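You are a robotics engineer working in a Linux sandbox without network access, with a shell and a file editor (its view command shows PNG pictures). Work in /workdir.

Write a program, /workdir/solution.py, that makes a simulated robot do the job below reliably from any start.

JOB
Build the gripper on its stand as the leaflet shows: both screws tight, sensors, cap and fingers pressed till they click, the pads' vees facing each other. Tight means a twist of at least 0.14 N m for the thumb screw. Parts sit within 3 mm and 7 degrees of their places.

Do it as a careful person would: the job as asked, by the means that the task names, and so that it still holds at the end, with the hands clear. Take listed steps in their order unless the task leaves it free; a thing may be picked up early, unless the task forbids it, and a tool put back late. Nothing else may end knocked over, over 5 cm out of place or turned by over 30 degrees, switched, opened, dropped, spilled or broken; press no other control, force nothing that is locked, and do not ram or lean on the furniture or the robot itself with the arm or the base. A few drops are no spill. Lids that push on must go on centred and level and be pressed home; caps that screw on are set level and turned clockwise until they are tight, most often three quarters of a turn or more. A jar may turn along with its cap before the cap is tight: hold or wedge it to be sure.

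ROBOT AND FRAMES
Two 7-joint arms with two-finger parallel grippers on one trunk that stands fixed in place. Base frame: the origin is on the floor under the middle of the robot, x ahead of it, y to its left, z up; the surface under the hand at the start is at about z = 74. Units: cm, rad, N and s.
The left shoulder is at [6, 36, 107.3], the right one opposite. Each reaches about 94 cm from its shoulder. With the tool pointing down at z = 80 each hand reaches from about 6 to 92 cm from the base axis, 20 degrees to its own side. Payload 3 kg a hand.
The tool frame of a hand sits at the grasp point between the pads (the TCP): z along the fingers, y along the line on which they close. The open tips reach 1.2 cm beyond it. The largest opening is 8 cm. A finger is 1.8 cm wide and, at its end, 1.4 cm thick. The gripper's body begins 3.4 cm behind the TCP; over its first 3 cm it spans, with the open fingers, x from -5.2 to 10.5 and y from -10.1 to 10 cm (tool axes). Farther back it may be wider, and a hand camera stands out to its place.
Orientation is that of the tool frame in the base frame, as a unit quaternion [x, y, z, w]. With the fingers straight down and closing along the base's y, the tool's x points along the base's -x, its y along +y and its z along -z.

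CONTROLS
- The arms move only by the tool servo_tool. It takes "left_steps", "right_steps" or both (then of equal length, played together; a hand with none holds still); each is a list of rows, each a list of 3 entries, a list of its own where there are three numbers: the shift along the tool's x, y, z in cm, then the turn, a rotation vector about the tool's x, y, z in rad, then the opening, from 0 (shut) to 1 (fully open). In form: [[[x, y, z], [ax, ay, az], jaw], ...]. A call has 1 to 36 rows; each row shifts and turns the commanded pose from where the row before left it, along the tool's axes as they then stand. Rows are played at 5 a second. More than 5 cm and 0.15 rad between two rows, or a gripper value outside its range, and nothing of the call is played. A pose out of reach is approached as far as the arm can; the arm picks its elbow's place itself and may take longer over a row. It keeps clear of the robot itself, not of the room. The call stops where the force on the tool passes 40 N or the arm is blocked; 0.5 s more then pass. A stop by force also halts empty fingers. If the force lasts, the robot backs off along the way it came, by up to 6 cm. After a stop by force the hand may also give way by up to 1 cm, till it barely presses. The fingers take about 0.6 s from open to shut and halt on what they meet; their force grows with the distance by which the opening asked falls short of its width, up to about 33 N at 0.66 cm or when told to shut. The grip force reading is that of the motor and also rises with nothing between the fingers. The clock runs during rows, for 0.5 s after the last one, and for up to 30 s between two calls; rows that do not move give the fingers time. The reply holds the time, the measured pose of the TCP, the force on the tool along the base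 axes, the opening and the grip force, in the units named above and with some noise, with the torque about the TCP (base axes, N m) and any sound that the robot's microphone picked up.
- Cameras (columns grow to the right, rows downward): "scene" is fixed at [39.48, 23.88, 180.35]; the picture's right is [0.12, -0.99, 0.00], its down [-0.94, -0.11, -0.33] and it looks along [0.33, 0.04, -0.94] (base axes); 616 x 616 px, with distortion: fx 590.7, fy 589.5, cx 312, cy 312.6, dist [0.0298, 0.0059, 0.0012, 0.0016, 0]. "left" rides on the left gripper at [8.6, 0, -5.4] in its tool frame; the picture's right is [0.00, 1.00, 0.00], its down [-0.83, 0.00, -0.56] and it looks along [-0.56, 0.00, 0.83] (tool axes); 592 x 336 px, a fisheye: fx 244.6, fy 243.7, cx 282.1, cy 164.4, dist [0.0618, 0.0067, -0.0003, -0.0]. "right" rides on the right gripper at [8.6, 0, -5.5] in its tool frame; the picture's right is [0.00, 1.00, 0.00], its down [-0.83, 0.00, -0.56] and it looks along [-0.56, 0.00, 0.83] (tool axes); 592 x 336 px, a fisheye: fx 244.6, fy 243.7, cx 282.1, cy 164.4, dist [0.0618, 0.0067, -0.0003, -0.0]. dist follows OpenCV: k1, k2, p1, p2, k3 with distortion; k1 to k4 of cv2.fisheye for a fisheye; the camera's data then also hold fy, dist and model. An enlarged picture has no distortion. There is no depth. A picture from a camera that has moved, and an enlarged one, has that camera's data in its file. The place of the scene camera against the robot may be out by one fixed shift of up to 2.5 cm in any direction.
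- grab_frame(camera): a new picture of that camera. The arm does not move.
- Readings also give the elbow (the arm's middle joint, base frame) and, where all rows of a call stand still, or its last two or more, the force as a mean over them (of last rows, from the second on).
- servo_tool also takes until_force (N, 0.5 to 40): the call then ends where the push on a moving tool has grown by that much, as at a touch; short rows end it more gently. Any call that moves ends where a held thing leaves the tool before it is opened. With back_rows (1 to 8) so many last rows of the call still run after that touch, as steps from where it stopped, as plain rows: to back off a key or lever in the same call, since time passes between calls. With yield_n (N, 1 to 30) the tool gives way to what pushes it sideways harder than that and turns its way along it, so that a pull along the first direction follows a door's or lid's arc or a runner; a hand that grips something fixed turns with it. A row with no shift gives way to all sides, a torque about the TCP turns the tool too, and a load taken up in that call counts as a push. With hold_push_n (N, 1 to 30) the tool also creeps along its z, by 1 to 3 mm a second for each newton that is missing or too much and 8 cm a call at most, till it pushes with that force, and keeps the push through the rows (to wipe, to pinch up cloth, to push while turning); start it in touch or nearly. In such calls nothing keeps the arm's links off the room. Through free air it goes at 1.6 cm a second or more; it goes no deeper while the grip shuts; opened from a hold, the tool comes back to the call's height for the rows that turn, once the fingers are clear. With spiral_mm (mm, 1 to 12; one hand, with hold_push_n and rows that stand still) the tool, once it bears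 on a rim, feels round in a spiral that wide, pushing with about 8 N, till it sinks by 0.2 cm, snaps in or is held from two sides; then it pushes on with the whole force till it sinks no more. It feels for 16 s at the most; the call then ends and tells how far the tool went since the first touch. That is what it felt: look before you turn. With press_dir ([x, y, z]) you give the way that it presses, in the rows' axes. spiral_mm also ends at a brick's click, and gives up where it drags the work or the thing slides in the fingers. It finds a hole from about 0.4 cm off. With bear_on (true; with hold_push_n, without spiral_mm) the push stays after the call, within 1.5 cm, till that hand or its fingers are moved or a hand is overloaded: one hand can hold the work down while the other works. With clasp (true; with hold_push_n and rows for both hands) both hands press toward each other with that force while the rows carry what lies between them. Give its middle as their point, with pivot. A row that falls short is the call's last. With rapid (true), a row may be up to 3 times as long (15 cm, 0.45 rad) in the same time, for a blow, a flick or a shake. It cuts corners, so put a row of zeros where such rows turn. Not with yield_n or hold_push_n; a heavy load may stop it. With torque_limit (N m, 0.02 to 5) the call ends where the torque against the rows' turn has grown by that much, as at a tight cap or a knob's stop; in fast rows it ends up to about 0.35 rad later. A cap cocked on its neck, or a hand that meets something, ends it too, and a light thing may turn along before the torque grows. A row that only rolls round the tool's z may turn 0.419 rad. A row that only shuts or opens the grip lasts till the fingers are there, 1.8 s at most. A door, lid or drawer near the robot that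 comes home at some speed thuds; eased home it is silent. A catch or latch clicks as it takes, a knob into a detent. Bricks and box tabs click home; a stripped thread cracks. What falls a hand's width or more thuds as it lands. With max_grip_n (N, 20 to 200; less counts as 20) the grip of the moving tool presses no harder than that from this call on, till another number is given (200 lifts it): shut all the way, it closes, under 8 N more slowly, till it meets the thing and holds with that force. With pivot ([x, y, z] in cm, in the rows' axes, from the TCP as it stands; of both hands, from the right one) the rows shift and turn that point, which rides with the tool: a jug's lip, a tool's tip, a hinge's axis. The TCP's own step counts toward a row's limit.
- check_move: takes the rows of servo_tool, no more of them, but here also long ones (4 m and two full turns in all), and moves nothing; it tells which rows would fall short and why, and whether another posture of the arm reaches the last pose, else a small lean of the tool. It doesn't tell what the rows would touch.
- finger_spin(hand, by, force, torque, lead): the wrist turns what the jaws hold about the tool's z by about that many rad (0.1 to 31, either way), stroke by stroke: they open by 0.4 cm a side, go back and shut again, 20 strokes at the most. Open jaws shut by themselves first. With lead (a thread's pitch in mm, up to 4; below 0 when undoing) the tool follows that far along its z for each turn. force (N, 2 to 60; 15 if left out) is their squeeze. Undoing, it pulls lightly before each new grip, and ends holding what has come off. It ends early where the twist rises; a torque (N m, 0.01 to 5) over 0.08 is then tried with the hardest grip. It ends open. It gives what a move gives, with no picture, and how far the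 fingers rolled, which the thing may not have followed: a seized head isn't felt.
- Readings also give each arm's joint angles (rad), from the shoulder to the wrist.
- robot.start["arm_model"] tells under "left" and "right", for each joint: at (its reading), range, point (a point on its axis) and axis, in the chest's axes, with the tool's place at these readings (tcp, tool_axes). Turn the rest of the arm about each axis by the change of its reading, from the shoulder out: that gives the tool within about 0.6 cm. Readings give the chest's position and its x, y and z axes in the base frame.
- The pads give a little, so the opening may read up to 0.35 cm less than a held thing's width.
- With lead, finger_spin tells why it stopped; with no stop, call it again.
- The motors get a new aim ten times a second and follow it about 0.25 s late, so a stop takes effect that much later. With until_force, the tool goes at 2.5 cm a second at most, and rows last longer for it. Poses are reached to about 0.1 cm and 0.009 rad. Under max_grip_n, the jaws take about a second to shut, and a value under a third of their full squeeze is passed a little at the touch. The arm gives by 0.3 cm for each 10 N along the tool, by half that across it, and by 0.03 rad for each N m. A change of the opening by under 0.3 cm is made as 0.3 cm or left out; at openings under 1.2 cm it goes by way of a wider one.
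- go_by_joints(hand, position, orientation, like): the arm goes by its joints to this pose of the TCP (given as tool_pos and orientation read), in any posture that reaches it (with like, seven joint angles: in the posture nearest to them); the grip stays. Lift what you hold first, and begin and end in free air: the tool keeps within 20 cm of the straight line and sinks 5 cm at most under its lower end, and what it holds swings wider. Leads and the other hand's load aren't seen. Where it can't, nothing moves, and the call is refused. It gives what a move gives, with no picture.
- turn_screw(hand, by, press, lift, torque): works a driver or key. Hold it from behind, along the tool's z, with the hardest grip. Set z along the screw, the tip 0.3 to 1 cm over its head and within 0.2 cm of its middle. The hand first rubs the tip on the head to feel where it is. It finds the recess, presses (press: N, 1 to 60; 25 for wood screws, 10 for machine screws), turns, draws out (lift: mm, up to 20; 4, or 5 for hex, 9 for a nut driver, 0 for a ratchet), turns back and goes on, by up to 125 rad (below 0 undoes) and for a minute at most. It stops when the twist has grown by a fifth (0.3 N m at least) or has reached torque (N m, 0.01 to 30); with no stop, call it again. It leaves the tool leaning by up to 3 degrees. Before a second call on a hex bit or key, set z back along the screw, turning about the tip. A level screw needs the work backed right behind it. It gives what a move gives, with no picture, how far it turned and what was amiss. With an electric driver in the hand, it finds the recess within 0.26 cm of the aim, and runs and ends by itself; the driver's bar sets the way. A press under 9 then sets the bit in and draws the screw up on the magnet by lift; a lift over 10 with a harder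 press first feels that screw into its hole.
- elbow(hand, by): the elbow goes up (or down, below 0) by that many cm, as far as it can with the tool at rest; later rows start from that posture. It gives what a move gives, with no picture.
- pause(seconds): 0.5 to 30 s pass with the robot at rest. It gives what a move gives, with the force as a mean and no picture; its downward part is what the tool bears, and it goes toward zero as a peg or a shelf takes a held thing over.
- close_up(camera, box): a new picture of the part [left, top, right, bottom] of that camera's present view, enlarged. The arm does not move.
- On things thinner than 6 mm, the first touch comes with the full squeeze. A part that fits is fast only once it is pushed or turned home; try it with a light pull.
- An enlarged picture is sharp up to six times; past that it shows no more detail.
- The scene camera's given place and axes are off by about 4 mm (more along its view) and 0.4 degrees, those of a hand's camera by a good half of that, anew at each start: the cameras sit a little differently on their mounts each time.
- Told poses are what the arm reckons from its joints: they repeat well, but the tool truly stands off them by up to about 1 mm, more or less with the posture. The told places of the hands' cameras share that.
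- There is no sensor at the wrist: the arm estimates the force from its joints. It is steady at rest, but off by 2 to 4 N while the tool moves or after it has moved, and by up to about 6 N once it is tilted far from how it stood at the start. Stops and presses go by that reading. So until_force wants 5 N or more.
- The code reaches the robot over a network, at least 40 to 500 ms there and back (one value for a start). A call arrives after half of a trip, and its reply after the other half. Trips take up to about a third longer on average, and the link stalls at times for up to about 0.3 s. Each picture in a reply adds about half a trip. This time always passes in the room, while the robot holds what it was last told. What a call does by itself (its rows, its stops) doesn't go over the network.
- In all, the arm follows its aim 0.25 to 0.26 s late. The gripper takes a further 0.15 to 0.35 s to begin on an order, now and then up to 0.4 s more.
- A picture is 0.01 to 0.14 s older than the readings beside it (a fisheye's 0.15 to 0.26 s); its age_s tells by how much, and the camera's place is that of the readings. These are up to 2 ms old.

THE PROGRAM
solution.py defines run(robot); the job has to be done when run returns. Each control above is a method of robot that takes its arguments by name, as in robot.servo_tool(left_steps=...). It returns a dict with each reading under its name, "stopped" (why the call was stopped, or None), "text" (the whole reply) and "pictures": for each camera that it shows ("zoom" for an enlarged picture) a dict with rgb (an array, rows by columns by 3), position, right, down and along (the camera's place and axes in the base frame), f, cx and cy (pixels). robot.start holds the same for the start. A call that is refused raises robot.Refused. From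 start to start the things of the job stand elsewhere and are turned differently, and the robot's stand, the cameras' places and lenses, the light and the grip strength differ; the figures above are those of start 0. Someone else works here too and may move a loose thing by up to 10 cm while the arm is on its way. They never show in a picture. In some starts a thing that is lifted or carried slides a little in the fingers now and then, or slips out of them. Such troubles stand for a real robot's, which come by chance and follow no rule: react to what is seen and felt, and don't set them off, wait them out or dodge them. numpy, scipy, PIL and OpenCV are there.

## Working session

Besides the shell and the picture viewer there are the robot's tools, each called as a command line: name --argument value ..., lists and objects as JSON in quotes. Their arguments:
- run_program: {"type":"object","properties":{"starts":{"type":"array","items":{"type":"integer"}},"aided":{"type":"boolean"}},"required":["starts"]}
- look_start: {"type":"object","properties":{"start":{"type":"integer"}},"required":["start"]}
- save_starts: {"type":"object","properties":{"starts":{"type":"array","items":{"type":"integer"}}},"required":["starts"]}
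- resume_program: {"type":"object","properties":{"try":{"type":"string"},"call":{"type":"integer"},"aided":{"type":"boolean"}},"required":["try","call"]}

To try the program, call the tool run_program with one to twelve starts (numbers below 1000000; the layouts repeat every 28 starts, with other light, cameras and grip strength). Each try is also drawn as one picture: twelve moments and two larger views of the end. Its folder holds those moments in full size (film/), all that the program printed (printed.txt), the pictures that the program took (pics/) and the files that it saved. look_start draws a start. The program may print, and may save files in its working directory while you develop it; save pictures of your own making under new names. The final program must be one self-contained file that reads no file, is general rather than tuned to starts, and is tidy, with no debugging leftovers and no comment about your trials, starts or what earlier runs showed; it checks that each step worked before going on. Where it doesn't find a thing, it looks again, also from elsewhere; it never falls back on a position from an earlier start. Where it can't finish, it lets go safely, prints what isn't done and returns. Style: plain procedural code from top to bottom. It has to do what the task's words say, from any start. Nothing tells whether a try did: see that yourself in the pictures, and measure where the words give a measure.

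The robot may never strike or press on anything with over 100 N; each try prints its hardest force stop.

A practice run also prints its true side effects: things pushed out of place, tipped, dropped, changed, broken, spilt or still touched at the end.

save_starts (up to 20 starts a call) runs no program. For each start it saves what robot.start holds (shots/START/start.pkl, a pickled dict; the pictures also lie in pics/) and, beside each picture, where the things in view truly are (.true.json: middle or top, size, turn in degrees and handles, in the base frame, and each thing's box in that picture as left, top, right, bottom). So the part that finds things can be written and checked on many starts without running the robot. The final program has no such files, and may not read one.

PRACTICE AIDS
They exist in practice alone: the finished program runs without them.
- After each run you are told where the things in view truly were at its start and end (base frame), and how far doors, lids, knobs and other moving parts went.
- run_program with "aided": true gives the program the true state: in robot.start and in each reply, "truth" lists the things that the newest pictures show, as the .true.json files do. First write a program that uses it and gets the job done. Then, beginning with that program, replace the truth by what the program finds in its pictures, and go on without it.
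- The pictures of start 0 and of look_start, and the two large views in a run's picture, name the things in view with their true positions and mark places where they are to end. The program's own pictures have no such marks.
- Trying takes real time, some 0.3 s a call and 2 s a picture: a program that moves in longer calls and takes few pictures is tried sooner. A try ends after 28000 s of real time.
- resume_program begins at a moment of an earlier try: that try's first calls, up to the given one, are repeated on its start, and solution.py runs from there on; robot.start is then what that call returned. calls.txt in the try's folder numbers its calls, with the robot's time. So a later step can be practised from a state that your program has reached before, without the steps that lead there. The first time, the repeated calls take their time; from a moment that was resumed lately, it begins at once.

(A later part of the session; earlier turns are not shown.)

```bash
cd /workdir && ls && cat build.sh && wc -l src/* solution.py
```

```text
build.sh
bundle.py
conv.py
det.py
det.sh
ed.py
ex.py
ex_common.py
ex_lib.py
fingfit.py
hand.sh
hand_eval.py
last.sh
measure.py
mont.py
off.py
pert.sh
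pert_eval.py
pics
pk.py
pl.py
pl.sh
rel.sh
rel_eval.py
res.py
runs
seat_eval.py
seat_rep.py
shots
solution.py
src
st.py
start0
t.py
v.py
var1.py
#!/bin/bash
cd /workdir
if [ -n "$1" ]; then cat $(ls src/[1-8]*.py) $@ > solution.py; else cat src/*.py > solution.py; fi
python3 -c "import ast;ast.parse(open('solution.py').read())"
   343 src/10_geom.py
    75 src/20_parts.py
   240 src/30_motion.py
    72 src/40_camera.py
   258 src/50_find.py
   226 src/60_plan.py
   317 src/70_work.py
   254 src/80_main.py
  1839 solution.py
  3624 total
```

```bash
cd /workdir && cat src/70_work.py
```

```text
# ------------------------------------------------------------------ taking a part and putting it in

IN_HAND = (0.03, 0.03, 0.08, 0.01, 0.02, 0.01)
BODY_PLAY = (0.2, 0.2, 0.02, 0.002, 0.002, 0.02)
PART_PLAY = (0.15, 0.15, 0.005, 0.002, 0.002, 0.02)
SEATED = (0.12, 0.12, 0.02, 0.02, 0.02, 0.03)
SLIDING = ("jaw", "finger", "pad")
TWIST = 0.17  # N m


def others_than(*things):
    return placed([other for other in world["things"] if not any(other is thing for thing in things)])


def look_at(hand, thing):
    """Refit a loose thing from where the hand is; tells whether it is still (about) where it was."""
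    kind, others, middle = thing["kind"], others_than(thing), middle_of(thing)
    view = picture_of(hand, middle, thing["shape"]["radius"] + 2)
    finds = [settle(kind, [view], thing["pose"], others)]
    if finds[0][0] < 0.6:
        offsets = grid(np.arange(-2, 2, 0.1), np.arange(-2, 2, 0.1), [0])
        for heading_change in (0, 180):
            guesses = [about(middle, turn(Z, heading_change + yaw)) @ thing["pose"] for yaw in range(-24, 25, 6)]
            scores = np.array([slide_search(view, edge_flow(view, 4), thing["shape"], pose, offsets) for pose in guesses])
            k, n = np.unravel_index(np.argmax(scores), scores.shape)
            score, pose = settle(kind, [view], frame(offsets[n]) @ guesses[k], others)
            finds.append((score - 0.03, pose))
    score, pose = max(finds, key=lambda find: find[0])
    dbg("look", kind, tuple(f[0] for f in finds), apply(pose, thing["shape"]["middle"]) - middle, "TRUE", err(thing, pose))  #dbg
    show(view, [(thing["shape"], pose)])  #dbg
    if score < 0.85 * sure(kind):
        world["mirages"].append((kind, middle))
        forget(thing)
        raise Setback("the %s is not where it was" % kind)
    swing = np.degrees(np.linalg.norm(rotvec(inv(thing["pose"]) @ pose)))
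    thing["pose"] = pose
    return np.linalg.norm(middle_of(thing) - middle) < 0.5 and swing < 7


def held_pose(hand):
    return arms[hand]["pose"] @ arms[hand]["in_hand"]


def tool_at(hand, pose):
    """Where the tool is when what it holds is at this pose."""
    return pose @ inv(arms[hand]["in_hand"])


def lag(hand):
    """The shift that makes up for how the hand stands off its aim."""
    return frame(arms[hand]["aim"][:3, 3] - arms[hand]["pose"][:3, 3])


def take(thing, plan):
    """Grasp a part as planned and lift it; False if it lies otherwise than the plan had it.
    The hold counts as a bad one until the part is off the table."""
    hand, hold = plan["hand"], plan["hold"]
    arm = arms[hand]
    take_turn(hand)
    thing["pose"] = plan["pose"]
    travel(hand, thing["pose"] @ hold["grasp"] @ shift(z=-HOVER), plan["opening"])
    if not look_at(hand, thing):
        return False
    tool = thing["pose"] @ hold["grasp"]
    move(hand, [lag(hand) @ tool @ shift(z=-2.5)], rest=1)
    reply = move(hand, [lag(hand) @ tool], step=1, rest=1, until_force=8)
    dbg("at part", apply(inv(tool), arm["pose"][:3, 3]), bool(reply["stopped"]))  #dbg
    if np.linalg.norm(arm["pose"][:3, 3] - tool[:3, 3]) < 0.4:
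        grip(hand, 0)
    dbg("width", arm["width"], hold["width"])  #dbg
    world["bad holds"].append(hold["name"][:4])
    if not hold["least"] < arm["width"] < hold["width"] + 0.2:
        raise Setback("the fingers did not get hold of the %s" % thing["kind"])
    pinch = inv(arm["pose"]) @ thing["pose"] @ hold["pinch"]
    squared = frame(pinch[:3, 3] * [1, 0, 1]) @ turn(Y, np.degrees(rotvec(pinch)[1]))
    arm.update(held=thing, in_hand=squared @ inv(hold["pinch"]), hold=hold, held_width=arm["width"])
    move(hand, [raised(arm["aim"], 2)], step=1)
    world["bad holds"].pop()
    return True


def fit_in_hand(hand, view, knocked):
    """Refit the held part, which may have slid along the fingers, and swivelled if it has knocked on something."""
    arm = arms[hand]
    thing, tool, before = arm["held"], arm["pose"], held_pose(hand)
    shape, pinch, doubt = thing["shape"], apply(tool, 0.7 * Z), [0.4, 0, 0.1]
    slides = grid(np.arange(-0.6, 0.61, 0.1), [0], np.arange(-0.6, 1.21, 0.05))
    flow, guesses = edge_flow(view, 3) * uncovered(view, [], 1)[..., None], [before]
    for swivel in range(-48, 49, 4) if knocked else [0]:
        guess = about(pinch, turn(tool[:3, 1], swivel)) @ before
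        scores = slide_search(view, flow, shape, guess, slides @ tool[:3, :3].T) - np.abs(slides) @ doubt
        guesses.append(frame(tool[:3, :3] @ slides[np.argmax(scores)]) @ guess)
    fits = [fit_pose([view], shape, guess, IN_HAND, (8, 6, 4, 3), others_than(thing), tool[:3, :3]) for guess in guesses]
    supports, lengths = np.array([edge_support(view, shape, fit, view["hand"]) for fit in fits]).T
    merits = (supports - 0.3) * lengths / max(lengths[0], 1)
    for k, change in enumerate(fit @ inv(before) for fit in fits):
        merits[k] -= np.abs((apply(change, pinch) - pinch) @ tool[:3, :3]) @ doubt + 0.15 * np.linalg.norm(rotvec(change))
    pose = fits[np.argmax(merits) if merits.max() > merits[0] + 0.08 else 0]
    dbg("in hand", apply(pose - before, shape["middle"]) @ tool[:3, :3], "ray 0", np.degrees(rotvec(inv(tool) @ pose @ inv(arm["in_hand"])))[1], (merits[0], merits.max()), "TRUE", err(thing, before, tool))  #dbg
    keep("hand", view, thing, before, tool=tool, hold=arm["hold"], knocked=knocked)  #dbg
    arm["in_hand"] = inv(tool) @ pose


def refit(view, thing, spread, hiding):
    """The pose of a thing in the picture (as it was, if too little of it shows), and how well that is borne out."""
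    seen = fit_pose([view], thing["shape"], thing["pose"], spread, (12, 8, 5, 3, 3), hiding)
    support, length = edge_support(view, thing["shape"], seen, view["hand"] + hiding)
    dbg("refit", thing["kind"], seen[:3, 3] - thing["pose"][:3, 3], np.degrees(rotvec(inv(thing["pose"]) @ seen))[2], support, int(length))  #dbg
    return (seen, support) if support > 0.35 and length > 15 else (thing["pose"], 0)


def align(view, load=(), host=None):
    """Lay the gripper, as far as it is built, on the picture, and then the part of it that is worked on."""
    built = world["built"]
    body = built.get("cover") or built.get("housing") or built["stand"]
    change = refit(view, body, BODY_PLAY, others_than(body, *load) + placed(load))[0] @ inv(body["pose"])
    for thing in built.values():
        thing["pose"] = change @ thing["pose"]
    if host and host is not body:
        host["pose"] = refit(view, host, PART_PLAY, others_than(host, *load) + placed(load))[0]


def sight(hand, host, seat, knocked):
    """Hold the part over its seat, or beside it if it would hide it, and refit both it and its host."""
    arm = arms[hand]
    thing = arm["held"]
    kind, over = thing["kind"], tool_at(hand, raised(host["pose"] @ seat, ENTRY[thing["kind"]] + 1.2))
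    points, load = near(obstacles([thing]), over), (thing["shape"], arm["in_hand"])
    aside = max((1.6, -1.6, 0) if lean(over) > 45 else (0,),
                key=lambda y: min(clearance(hand, over @ shift(y=y), arm["width"], points, load), 1) + 0.4 * abs(y))
    travel(hand, over @ shift(y=aside))
    view = picture_of(hand, held_pose(hand)[:3, 3] - Z, 7.5 if lean(over) > 45 else max(thing["shape"]["radius"] + 2, 5))
    fit_in_hand(hand, view, knocked)
    thing["pose"] = held_pose(hand)
    align(view, [thing], host)
    show(view, [(thing["shape"], held_pose(hand)), (host["shape"], host["pose"])], others_than(host, thing))  #dbg
    way = [tool_at(hand, raised(host["pose"] @ seat, rise)) for rise in (LET_GO.get(kind, 0) + 0.2, ENTRY[kind] + 1.2)]
    if trouble(hand, way, arm["width"], points, -0.1) == np.inf:
        raise Setback("the %s sits too badly in the fingers" % kind)
    if aside or knocked:
        move(hand, [way[1]], rest=1)


def let_go(hand, pose, room):
    """Open the fingers; the part is then taken to be at this pose."""
    arm = arms[hand]
    arm["held"]["pose"], arm["held"] = pose, None
    grip(hand, arm["width"] + room, rest=2)


def set_down(hand, plan):
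    """Put the held part on the table as planned."""
    arm = arms[hand]
    travel(hand, tool_at(hand, raised(plan["goal"], 1.5)))
    move(hand, [tool_at(hand, raised(plan["goal"], -0.05))], step=0.4, rest=1, until_force=6)
    arm["held"]["moved"] = True
    let_go(hand, plan["rest"], 1.4)
    move(hand, [arm["aim"] @ shift(z=-HOVER)], step=2)


def put_in(hand, host, seat):
    """Lower the held part into its seat (given in the frame of its host) and let go."""
    arm = arms[hand]
    thing = arm["held"]
    kind = thing["kind"]
    entry, drop = ENTRY[kind], LET_GO.get(kind, 0)
    deep = drop + (0.15 if kind in ("bush", "wedge", "cap") else 0.35)

    def aim(height):
        return tool_at(hand, raised(host["pose"] @ seat, height))

    def offset():
        return held_pose(hand)[:3, 3] - (host["pose"] @ seat)[:3, 3]

    for miss in (0, 0.15, -0.15):
        sight(hand, host, seat, miss != 0)
        aside = frame(miss * unit((arm["pose"][:3, 0] - arm["pose"][:3, 2]) * [1, 1, 0]))
        move(hand, [aside @ lag(hand) @ aim(entry + 0.4)], rest=1)
        dbg("entry", offset())  #dbg
        bottom = aside @ lag(hand) @ aim(drop - 0.2 * (lean(arm["aim"]) < 45))
        reply = move(hand, [bottom], step=0.4, rest=1, until_force=7)
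        dbg("down", offset(), arm["force"], extra(reply))  #dbg
        home = offset()[2] < deep and kind != "cap"
        if not home and (kind != "bush" or offset()[2] < 1.5):
            reply = move(hand, [arm["aim"]], rest=3, hold_push_n=22 if kind == "cap" else 8, spiral_mm=4,
                         press_dir=(-arm["aim"][2, :3]).tolist())
            dbg("spiral", offset(), arm["force"], extra(reply))  #dbg
            sunk = offset()[2] < deep + 0.25 * (kind == "screw" and "sank" in (reply["stopped"] or ""))
            home = sunk and np.linalg.norm(offset()[:2]) < 0.65 or clicked()
        if home:
            break
        move(hand, [raised(arm["aim"], entry + 1.2 - offset()[2])], step=0.5, rest=1)
    else:
        raise Setback("the %s does not go in" % kind)
    let_go(hand, host["pose"] @ seat, 0.9)
    thing["loose"], world["built"][world["step"]] = False, thing
    move(hand, [raised(arm["aim"], entry + 2)], step=1.5)


def seated(view, thing, rises):
    """How well a picture shows a part in its seat, at which of the rises above its place, and how far aside."""
    finds = []
    for rise in rises:
        standing = dict(thing, pose=raised(thing["pose"], rise))
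        pose, support = refit(view, standing, SEATED, others_than(thing))
        aside = apply(pose - standing["pose"], thing["shape"]["middle"])
        support *= np.sqrt(colour_support(view, thing["shape"], pose, view["hand"] + others_than(thing)))
        finds.append((support - 2 * np.linalg.norm(aside) ** 2 * (thing["kind"] not in SLIDING), rise, aside * [1, 1, 0]))
    return max(finds, key=lambda find: find[0])


def confirm(hand, thing):
    """See from where the hand is, or else from above, that a part sits in its seat; gives its rise above its place."""
    for postures in (None, [(135, 15), (90, 15), (45, 15), (0, 15)], [(0, 15), (45, 15), (90, 15)]):
        if postures:
            look_down(hand, middle_of(thing), 24, postures)
        view = picture_of(hand, middle_of(thing), 6)
        align(view)
        support, rise, aside = seated(view, thing, RISES.get(thing["kind"], (0,)))
        dbg("confirm", thing["kind"], support, rise, aside, "TRUE", err(thing))  #dbg
        keep("seat", view, thing, thing["pose"])  #dbg
        show(view, [(thing["shape"], frame(aside + rise * Z) @ thing["pose"])], others_than(thing))  #dbg
        if support > sure(thing["kind"]):
            thing["pose"] = frame(aside) @ thing["pose"]
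            return rise
    forget(thing)
    raise Setback("the %s is not in its seat" % thing["kind"])


def clicked():
    return world["step"] in world["fast"]


def reach_over(point, width, things=()):
    """The hand and pose that best bring the TCP to a point, with the fingers (nearly) straight down."""
    points, options = near(obstacles(things), frame(point)), []
    for tilt in (0, 2, 4, 6, 9):
        for hand in HANDS:
            outward = unit((point - arms[hand]["shoulder"]) * [1, 1, 0])
            for yaw in range(0, 360, 15):
                pose = about(point, turn(np.cross(outward, Z), tilt)) @ tool_pose(point, yaw)
                cost = trouble(hand, [pose, raised(pose, 2)], width, points) + abs(posture(hand, pose)[1] + 45) / 200
                options.append((cost + 0.2 * (hand != world["busy"]) + tilt / 2, hand, pose))
        if min(option[0] for option in options) < np.inf:
            return min(options, key=lambda option: option[0])[1:]
    raise Setback("no hand can reach there")


def press(thing):
    """Push a part home with the closed fingertips, till it clicks."""
    top = apply(thing["pose"], Z * thing["shape"]["size"][2])
    hand, pose = reach_over(top + TIP * Z, 0, [thing])
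    take_turn(hand)
    travel(hand, raised(pose, 2.5), 0)
    confirm(hand, thing)
    pose = frame(apply(thing["pose"], Z * thing["shape"]["size"][2]) - top) @ pose
    travel(hand, raised(pose, 2.5), 0)
    for depth, force in ((1.2, 28), (2.2, 36)):
        reply = move(hand, [lag(hand) @ raised(pose, -depth)], step=0.3, until_force=force)
        dbg("press", arms[hand]["pose"][:3, 3] - pose[:3, 3], arms[hand]["force"], extra(reply))  #dbg
        move(hand, [raised(pose, 2.5)], rest=1)
        if clicked():
            return
    forget(thing)
    raise Setback("the %s does not click" % thing["kind"])


def tighten(thing):
    """Turn a thumb screw in until it is down and the twist has risen."""
    hand, pose = reach_over(apply(thing["pose"], 4.8 * Z), 2.8, [thing])
    arm = arms[hand]
    take_turn(hand)
    travel(hand, raised(pose, 3), 3.2)
    rise = confirm(hand, thing)
    pose = frame(apply(thing["pose"], (4.1 + rise) * Z), pose[:3, :3])
    travel(hand, raised(pose, 3), 3.2)
    move(hand, [lag(hand) @ pose], step=0.5, until_force=7)
    for _ in range(6):
        reply = call("finger_spin", hand=hand, by=20, force=40, torque=TWIST, lead=1.25)
        dbg("spin", arm["pose"][:3, 3] - pose[:3, 3], extra(reply))  #dbg
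        tight = "torque" in (reply["stopped"] or "")
        if tight:
            break
    arm["aim"], arm["opening"] = arm["pose"], arm["width"]
    if tight:
        # The twist reads roughly, so a last stroke with the hardest grip makes sure of it.
        move(hand, [raised(arm["aim"], pose[2, 3] - rise - arm["aim"][2, 3]) @ turn(Z, -25)], 2.8)
        grip(hand, 0, rest=2)
        move(hand, [arm["aim"] @ turn(Z, a) for a in range(5, 26, 5)])
        grip(hand, 3.2, rest=2)
    move(hand, [raised(arm["aim"], 3)])
    if confirm(hand, thing) > 0.2 or not tight:
        forget(thing)
        raise Setback("the screw does not get tight")


def draw_in(pad):
    """A jaw has play in its channel, mostly outwards: if it stands out, draw it in by its pad."""
    for _ in range(2):
        out = abs(apply(inv(world["built"]["cover"]["pose"]), pad["pose"][:3, 3])[0]) - JAW_PLACE
        picks = possible_picks("pad", pad["pose"], obstacles([pad])) if out > 0.07 else []
        dbg("out", out, len(picks), "TRUE", err(pad), err(world["built"]["cover"]))  #dbg
        if not picks:
            return
        hand, tool, opening = picks[0]["hand"], picks[0]["pose"] @ picks[0]["hold"]["grasp"], picks[0]["opening"]
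        take_turn(hand)
        travel(hand, raised(tool, 3), opening)
        if not move(hand, [lag(hand) @ tool], step=1, rest=1, until_force=8)["stopped"]:
            grip(hand, 0)
            move(hand, [frame((out + 0.2) * pad["pose"][:3, 0]) @ arms[hand]["aim"]], step=0.2, rest=2)
            dbg("drawn", arms[hand]["force"], arms[hand]["width"])  #dbg
            grip(hand, opening, rest=2)
            pad["pose"] = pad["pose"] @ shift(x=out)
        move(hand, [raised(arms[hand]["aim"], 3)], step=1.5)
        confirm(hand, pad)
```

```bash
cd /workdir && cat src/80_main.py
```

```text
# ------------------------------------------------------------------ looking round


def look_down(hand, point, distance, postures):
    """A picture of the table round a point, in the first of the postures (yaw, pitch) that can be reached."""
    take_turn(hand)
    for yaw, pitch in postures:
        pose = viewpoint(hand, np.r_[point[:2], TABLE], distance, -SIDE[hand] * yaw, pitch)
        if posture(hand, pose)[2] > 0 and clearance(hand, pose, 8, obstacles()) > 2:
            travel(hand, pose, 8)
            return [picture(hand, (170, 0, 395, 225))]
    return []


def survey():
    """Pictures of the whole table from high above, each time from somewhat elsewhere."""
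    x, distance, yaw, pitch = [(70, 42, 135, 22), (74, 34, 60, 8), (66, 34, 160, 10), (76, 34, 10, 12)][world["surveys"] % 4]
    world["surveys"] += 1
    views = []
    for hand in sorted(HANDS, key=lambda hand: hand != world["busy"]):
        for y in (12, 30, 48) if hand == "left" else (-6, -24, -42):
            views += look_down(hand, np.array([x, y]), distance, [(yaw, pitch), (135, 22), (90, 22)])
    return views


def review(views):
    """Refit the loose things that the pictures should show, and forget those that are gone."""
    for thing in [thing for thing in world["things"] if thing["loose"]]:
        middle = middle_of(thing)
        showing = [view for view in views_of(views, middle, 25) if not any(
            hidden(*other, view["pose"][:3, 3], middle[None])[0] for other in view["hand"] + others_than(thing))]
        if showing:
            score, thing["pose"] = settle(thing["kind"], showing, thing["pose"], others_than(thing))
            if score < 0.8 * sure(thing["kind"]):
                dbg("gone", thing["kind"], score)  #dbg
                forget(thing)


def missing():
    return [kind for kind, count in COUNTS.items() if kind in HOLDS and len(things_of(kind)) < count]


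def find_in_seat(views):
    """The part that is being mounted may have been overlooked in its seat, or have fallen into it."""
    kind, host, seat = STEPS[world["step"]]
    if kind in missing() and world["step"] not in world["built"]:
        thing = add_thing(kind, world["built"][host]["pose"] @ seat, False)
        supports = [seated(view, thing, RISES.get(kind, (0,)))[0] for view in views_of(views, middle_of(thing))]
        dbg("in seat?", tuple(supports), "TRUE", err(thing))  #dbg
        if supports and np.mean(supports) > 0.9 * sure(kind):
            world["built"][world["step"]] = thing
        else:
            forget(thing)


def look_round(point):
    """After a surprise: look over the table round a point and, if a part is missing then, all over it."""
    hand = min(HANDS, key=lambda hand: np.linalg.norm(arms[hand]["shoulder"] - point) - 10 * (hand == world["busy"]))
    views = look_down(hand, point, 32, [(135, 22), (90, 22), (45, 22), (0, 10)])
    views += look_down(hand, point, 28, [(45, 5), (0, 5), (90, 5)])
    review(views)
    find_missing(views, (point[:2] - 16, point[:2] + 16), 9)
    for view in views:  #dbg
        show(view, placed(world["things"]))  #dbg
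        keep("round", view, None, point)  #dbg
    if missing() and world["step"]:
        find_in_seat(views)
    if missing():
        views = survey()
        review(views)
        find_missing(views, world["area"], 9)
    dbg("missing", missing())  #dbg


# ------------------------------------------------------------------ the job


def put_away(hand):
    """Set down what the hand holds at a free place."""
    arm = arms[hand]
    thing = arm["held"]
    thing["pose"] = held_pose(hand)
    pick = {"cost": 0, "hand": hand, "hold": arm["hold"]}
    for way in LIES.get(thing["kind"], [(X, 0)]):
        plan = plan_setting_down(thing, [pick], way, obstacles([thing]), middle_of(thing))
        if plan:
            return set_down(hand, plan)
    raise Setback("no place for the %s" % thing["kind"])


def recover():
    """Get the hand free after a setback, and see how things lie now."""
    hand = world["busy"]
    arm = arms[hand]
    spot = arm["pose"][:3, 3]
    if not arm["held"]:
        grip(hand, arm["width"] + 1)
    move(hand, [raised(arm["aim"], np.clip(TABLE + 24 - spot[2], 0.5, 3))], step=0.5, until_force=12)
    if arm["held"]:
        take_turn(hand)
        put_away(hand)
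    look_round(spot)


def persist(step, *arguments):
    """Repeat a step until it gives a result, recovering from what goes wrong."""
    upset, setbacks = False, []
    for _ in range(24):
        try:
            if upset:
                recover()
            upset = False
            if step(*arguments):
                return
        except Setback as setback:
            print("Setback:", setback)
            dbg("!! SETBACK", str(setback), arms[world["busy"]]["pose"][:3, 3])  #dbg
            upset = True
            setbacks.append(str(setback))
            if setbacks.count(str(setback)) > 4:
                raise
    raise Setback("too many tries")


def cheapest(plans):
    return min(plans, key=lambda pair: pair[0]["cost"] if pair[0] else np.inf)


def move_aside(parts, extra, seat=None):
    """Move one of the parts to a better place, or else a thing that is in the way; False if nothing can be taken."""
    plan, thing = cheapest([(plan_moving(part, np.vstack([obstacles([part]), extra]), seat), part) for part in parts])
    for part in parts:
        neighbours = [other for other in world["things"] if other["loose"] and other is not part]
        for other in sorted(neighbours, key=lambda other: np.linalg.norm(middle_of(other) - middle_of(part)))[:4]:
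            if not plan and possible_picks(part["kind"], part["pose"], obstacles([part, other])):
                plan, thing = plan_moving(other, np.vstack([obstacles([other]), extra])), other
    if plan:
        dbg(">> moving the", thing["kind"], plan["hand"], plan["hold"]["name"], plan["rest"][:2, 3])  #dbg
        if take(thing, plan):
            set_down(plan["hand"], plan)
    return bool(plan)


def clear_stand():
    """Move a part that the growing gripper would shut in; tells whether there is no such part left to move."""
    outline = make_shape([box("grey", 11, 5.6, 3, 11), box("grey", 8, 2.2, 11, 15)])
    gripper = apply(things_of("stand")[0]["pose"], outline["skin"])
    loose = [thing for thing in world["things"] if thing["loose"]]
    points = np.vstack([gripper, obstacles(loose)])
    for thing in loose:
        if thing["kind"] != "housing" and not thing["moved"] and np.linalg.norm(middle_of(thing) - gripper.mean(0)) < 20:
            picks = [pick for pick in possible_picks(thing["kind"], thing["pose"], points) if pick["cost"] < 3.5]
            if not picks and move_aside([thing], gripper):
                return False
    return True


def fit_part(step):
    """Put the part of a step in its seat if one lies ready, or else move one so that it does."""
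    kind, host, seat = STEPS[step]
    host, parts = world["built"][host], [thing for thing in things_of(kind) if thing["loose"]]
    if not parts:
        raise Setback("no %s is to be seen" % kind)
    goal = host["pose"] @ seat
    plan, thing = cheapest([(plan_mounting(kind, part["pose"], goal, obstacles([part]), {}), part) for part in parts])
    if not plan:
        if not move_aside(parts, np.zeros((0, 3)), goal):
            raise Setback("the %s cannot be taken" % kind)
        return
    dbg(">>", kind, plan["hand"], plan["hold"]["name"])  #dbg
    if take(thing, plan):
        put_in(plan["hand"], host, inv(host["pose"]) @ plan["goal"])
        thing["pose"] = host["pose"] @ seat


def mount(step):
    """Get on with a step of the leaflet; tells whether it is done."""
    if step not in world["built"]:
        return fit_part(step)
    thing = world["built"][step]
    if thing["kind"] == "screw":
        tighten(thing)
    elif thing["kind"] in RISES and not clicked():
        press(thing)
    else:
        confirm(world["busy"], thing)
        if thing["kind"] == "pad":
            draw_in(thing)
    dump(step.replace(" ", "_"))  #dbg
    return True


def begin(robot):
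    """Take the first readings and find everything on the table."""
    world["robot"] = robot
    keep_readings(robot.start)
    chest = frame(robot.start["chest position"], np.array(robot.start["chest axes"]).T)
    for hand, arm in arms.items():
        arm.update(aim=arm["pose"], opening=arm["width"], mount=np.eye(4), lens=robot.start["pictures"][hand],
                   shoulder=apply(chest, robot.start["arm_model"][hand]["point"][0]))
    wide_views = []
    for hand, arm in arms.items():
        take_turn(hand)
        travel(hand, tool_pose([58, SIDE[hand] * 18, TABLE + 38], 0, -8), 8)
        calibrate(hand)
        wide_views.append(picture(hand, (114, 0, 450, 336)))
    views = survey()
    for hand, arm in arms.items():
        own = [view for view in views if view["camera"] == hand]
        arm["table"] = np.median([table_colour(view) for view in own], 0)
        for view in own:
            view["table"] = arm["table"]
    front = world["front"] = find_front_edge(views)
    while not discover("stand", views, ((front + 1, -55), (94, 66)), 1):
        if world["surveys"] > 3:
            raise Setback("the stand is not to be seen")
        views = survey()
    world["built"]["stand"] = things_of("stand")[0]
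    stand = world["built"]["stand"]["pose"]
    add_thing("leaflet", find_leaflet(wide_views, stand), False)
    world["area"] = np.array([front + 0.5, stand[1, 3] - 58]), stand[:2, 3] + [21, 58]
    find_missing(views, world["area"])
    dbg("missing", missing())  #dbg
    if missing():
        find_missing(survey(), world["area"], 9)
    dump("survey")  #dbg


def leave():
    """Put down what is held and get the hands clear."""
    for hand in sorted(HANDS, key=lambda hand: hand != world["busy"]):
        try:
            if arms[hand]["held"]:
                put_away(hand)
            park(hand)
        except Setback as setback:
            print("Setback:", setback)


def run(robot):
    to_do = list(STEPS)
    try:
        begin(robot)
        persist(clear_stand)
        while to_do:
            world["step"] = to_do[0]
            persist(mount, to_do[0])
            to_do.pop(0)
        print("The gripper is built.")
    except Setback as setback:
        print("Not finished (%s). Still to be mounted: %s." % (setback, ", ".join(to_do)))
    leave()
```

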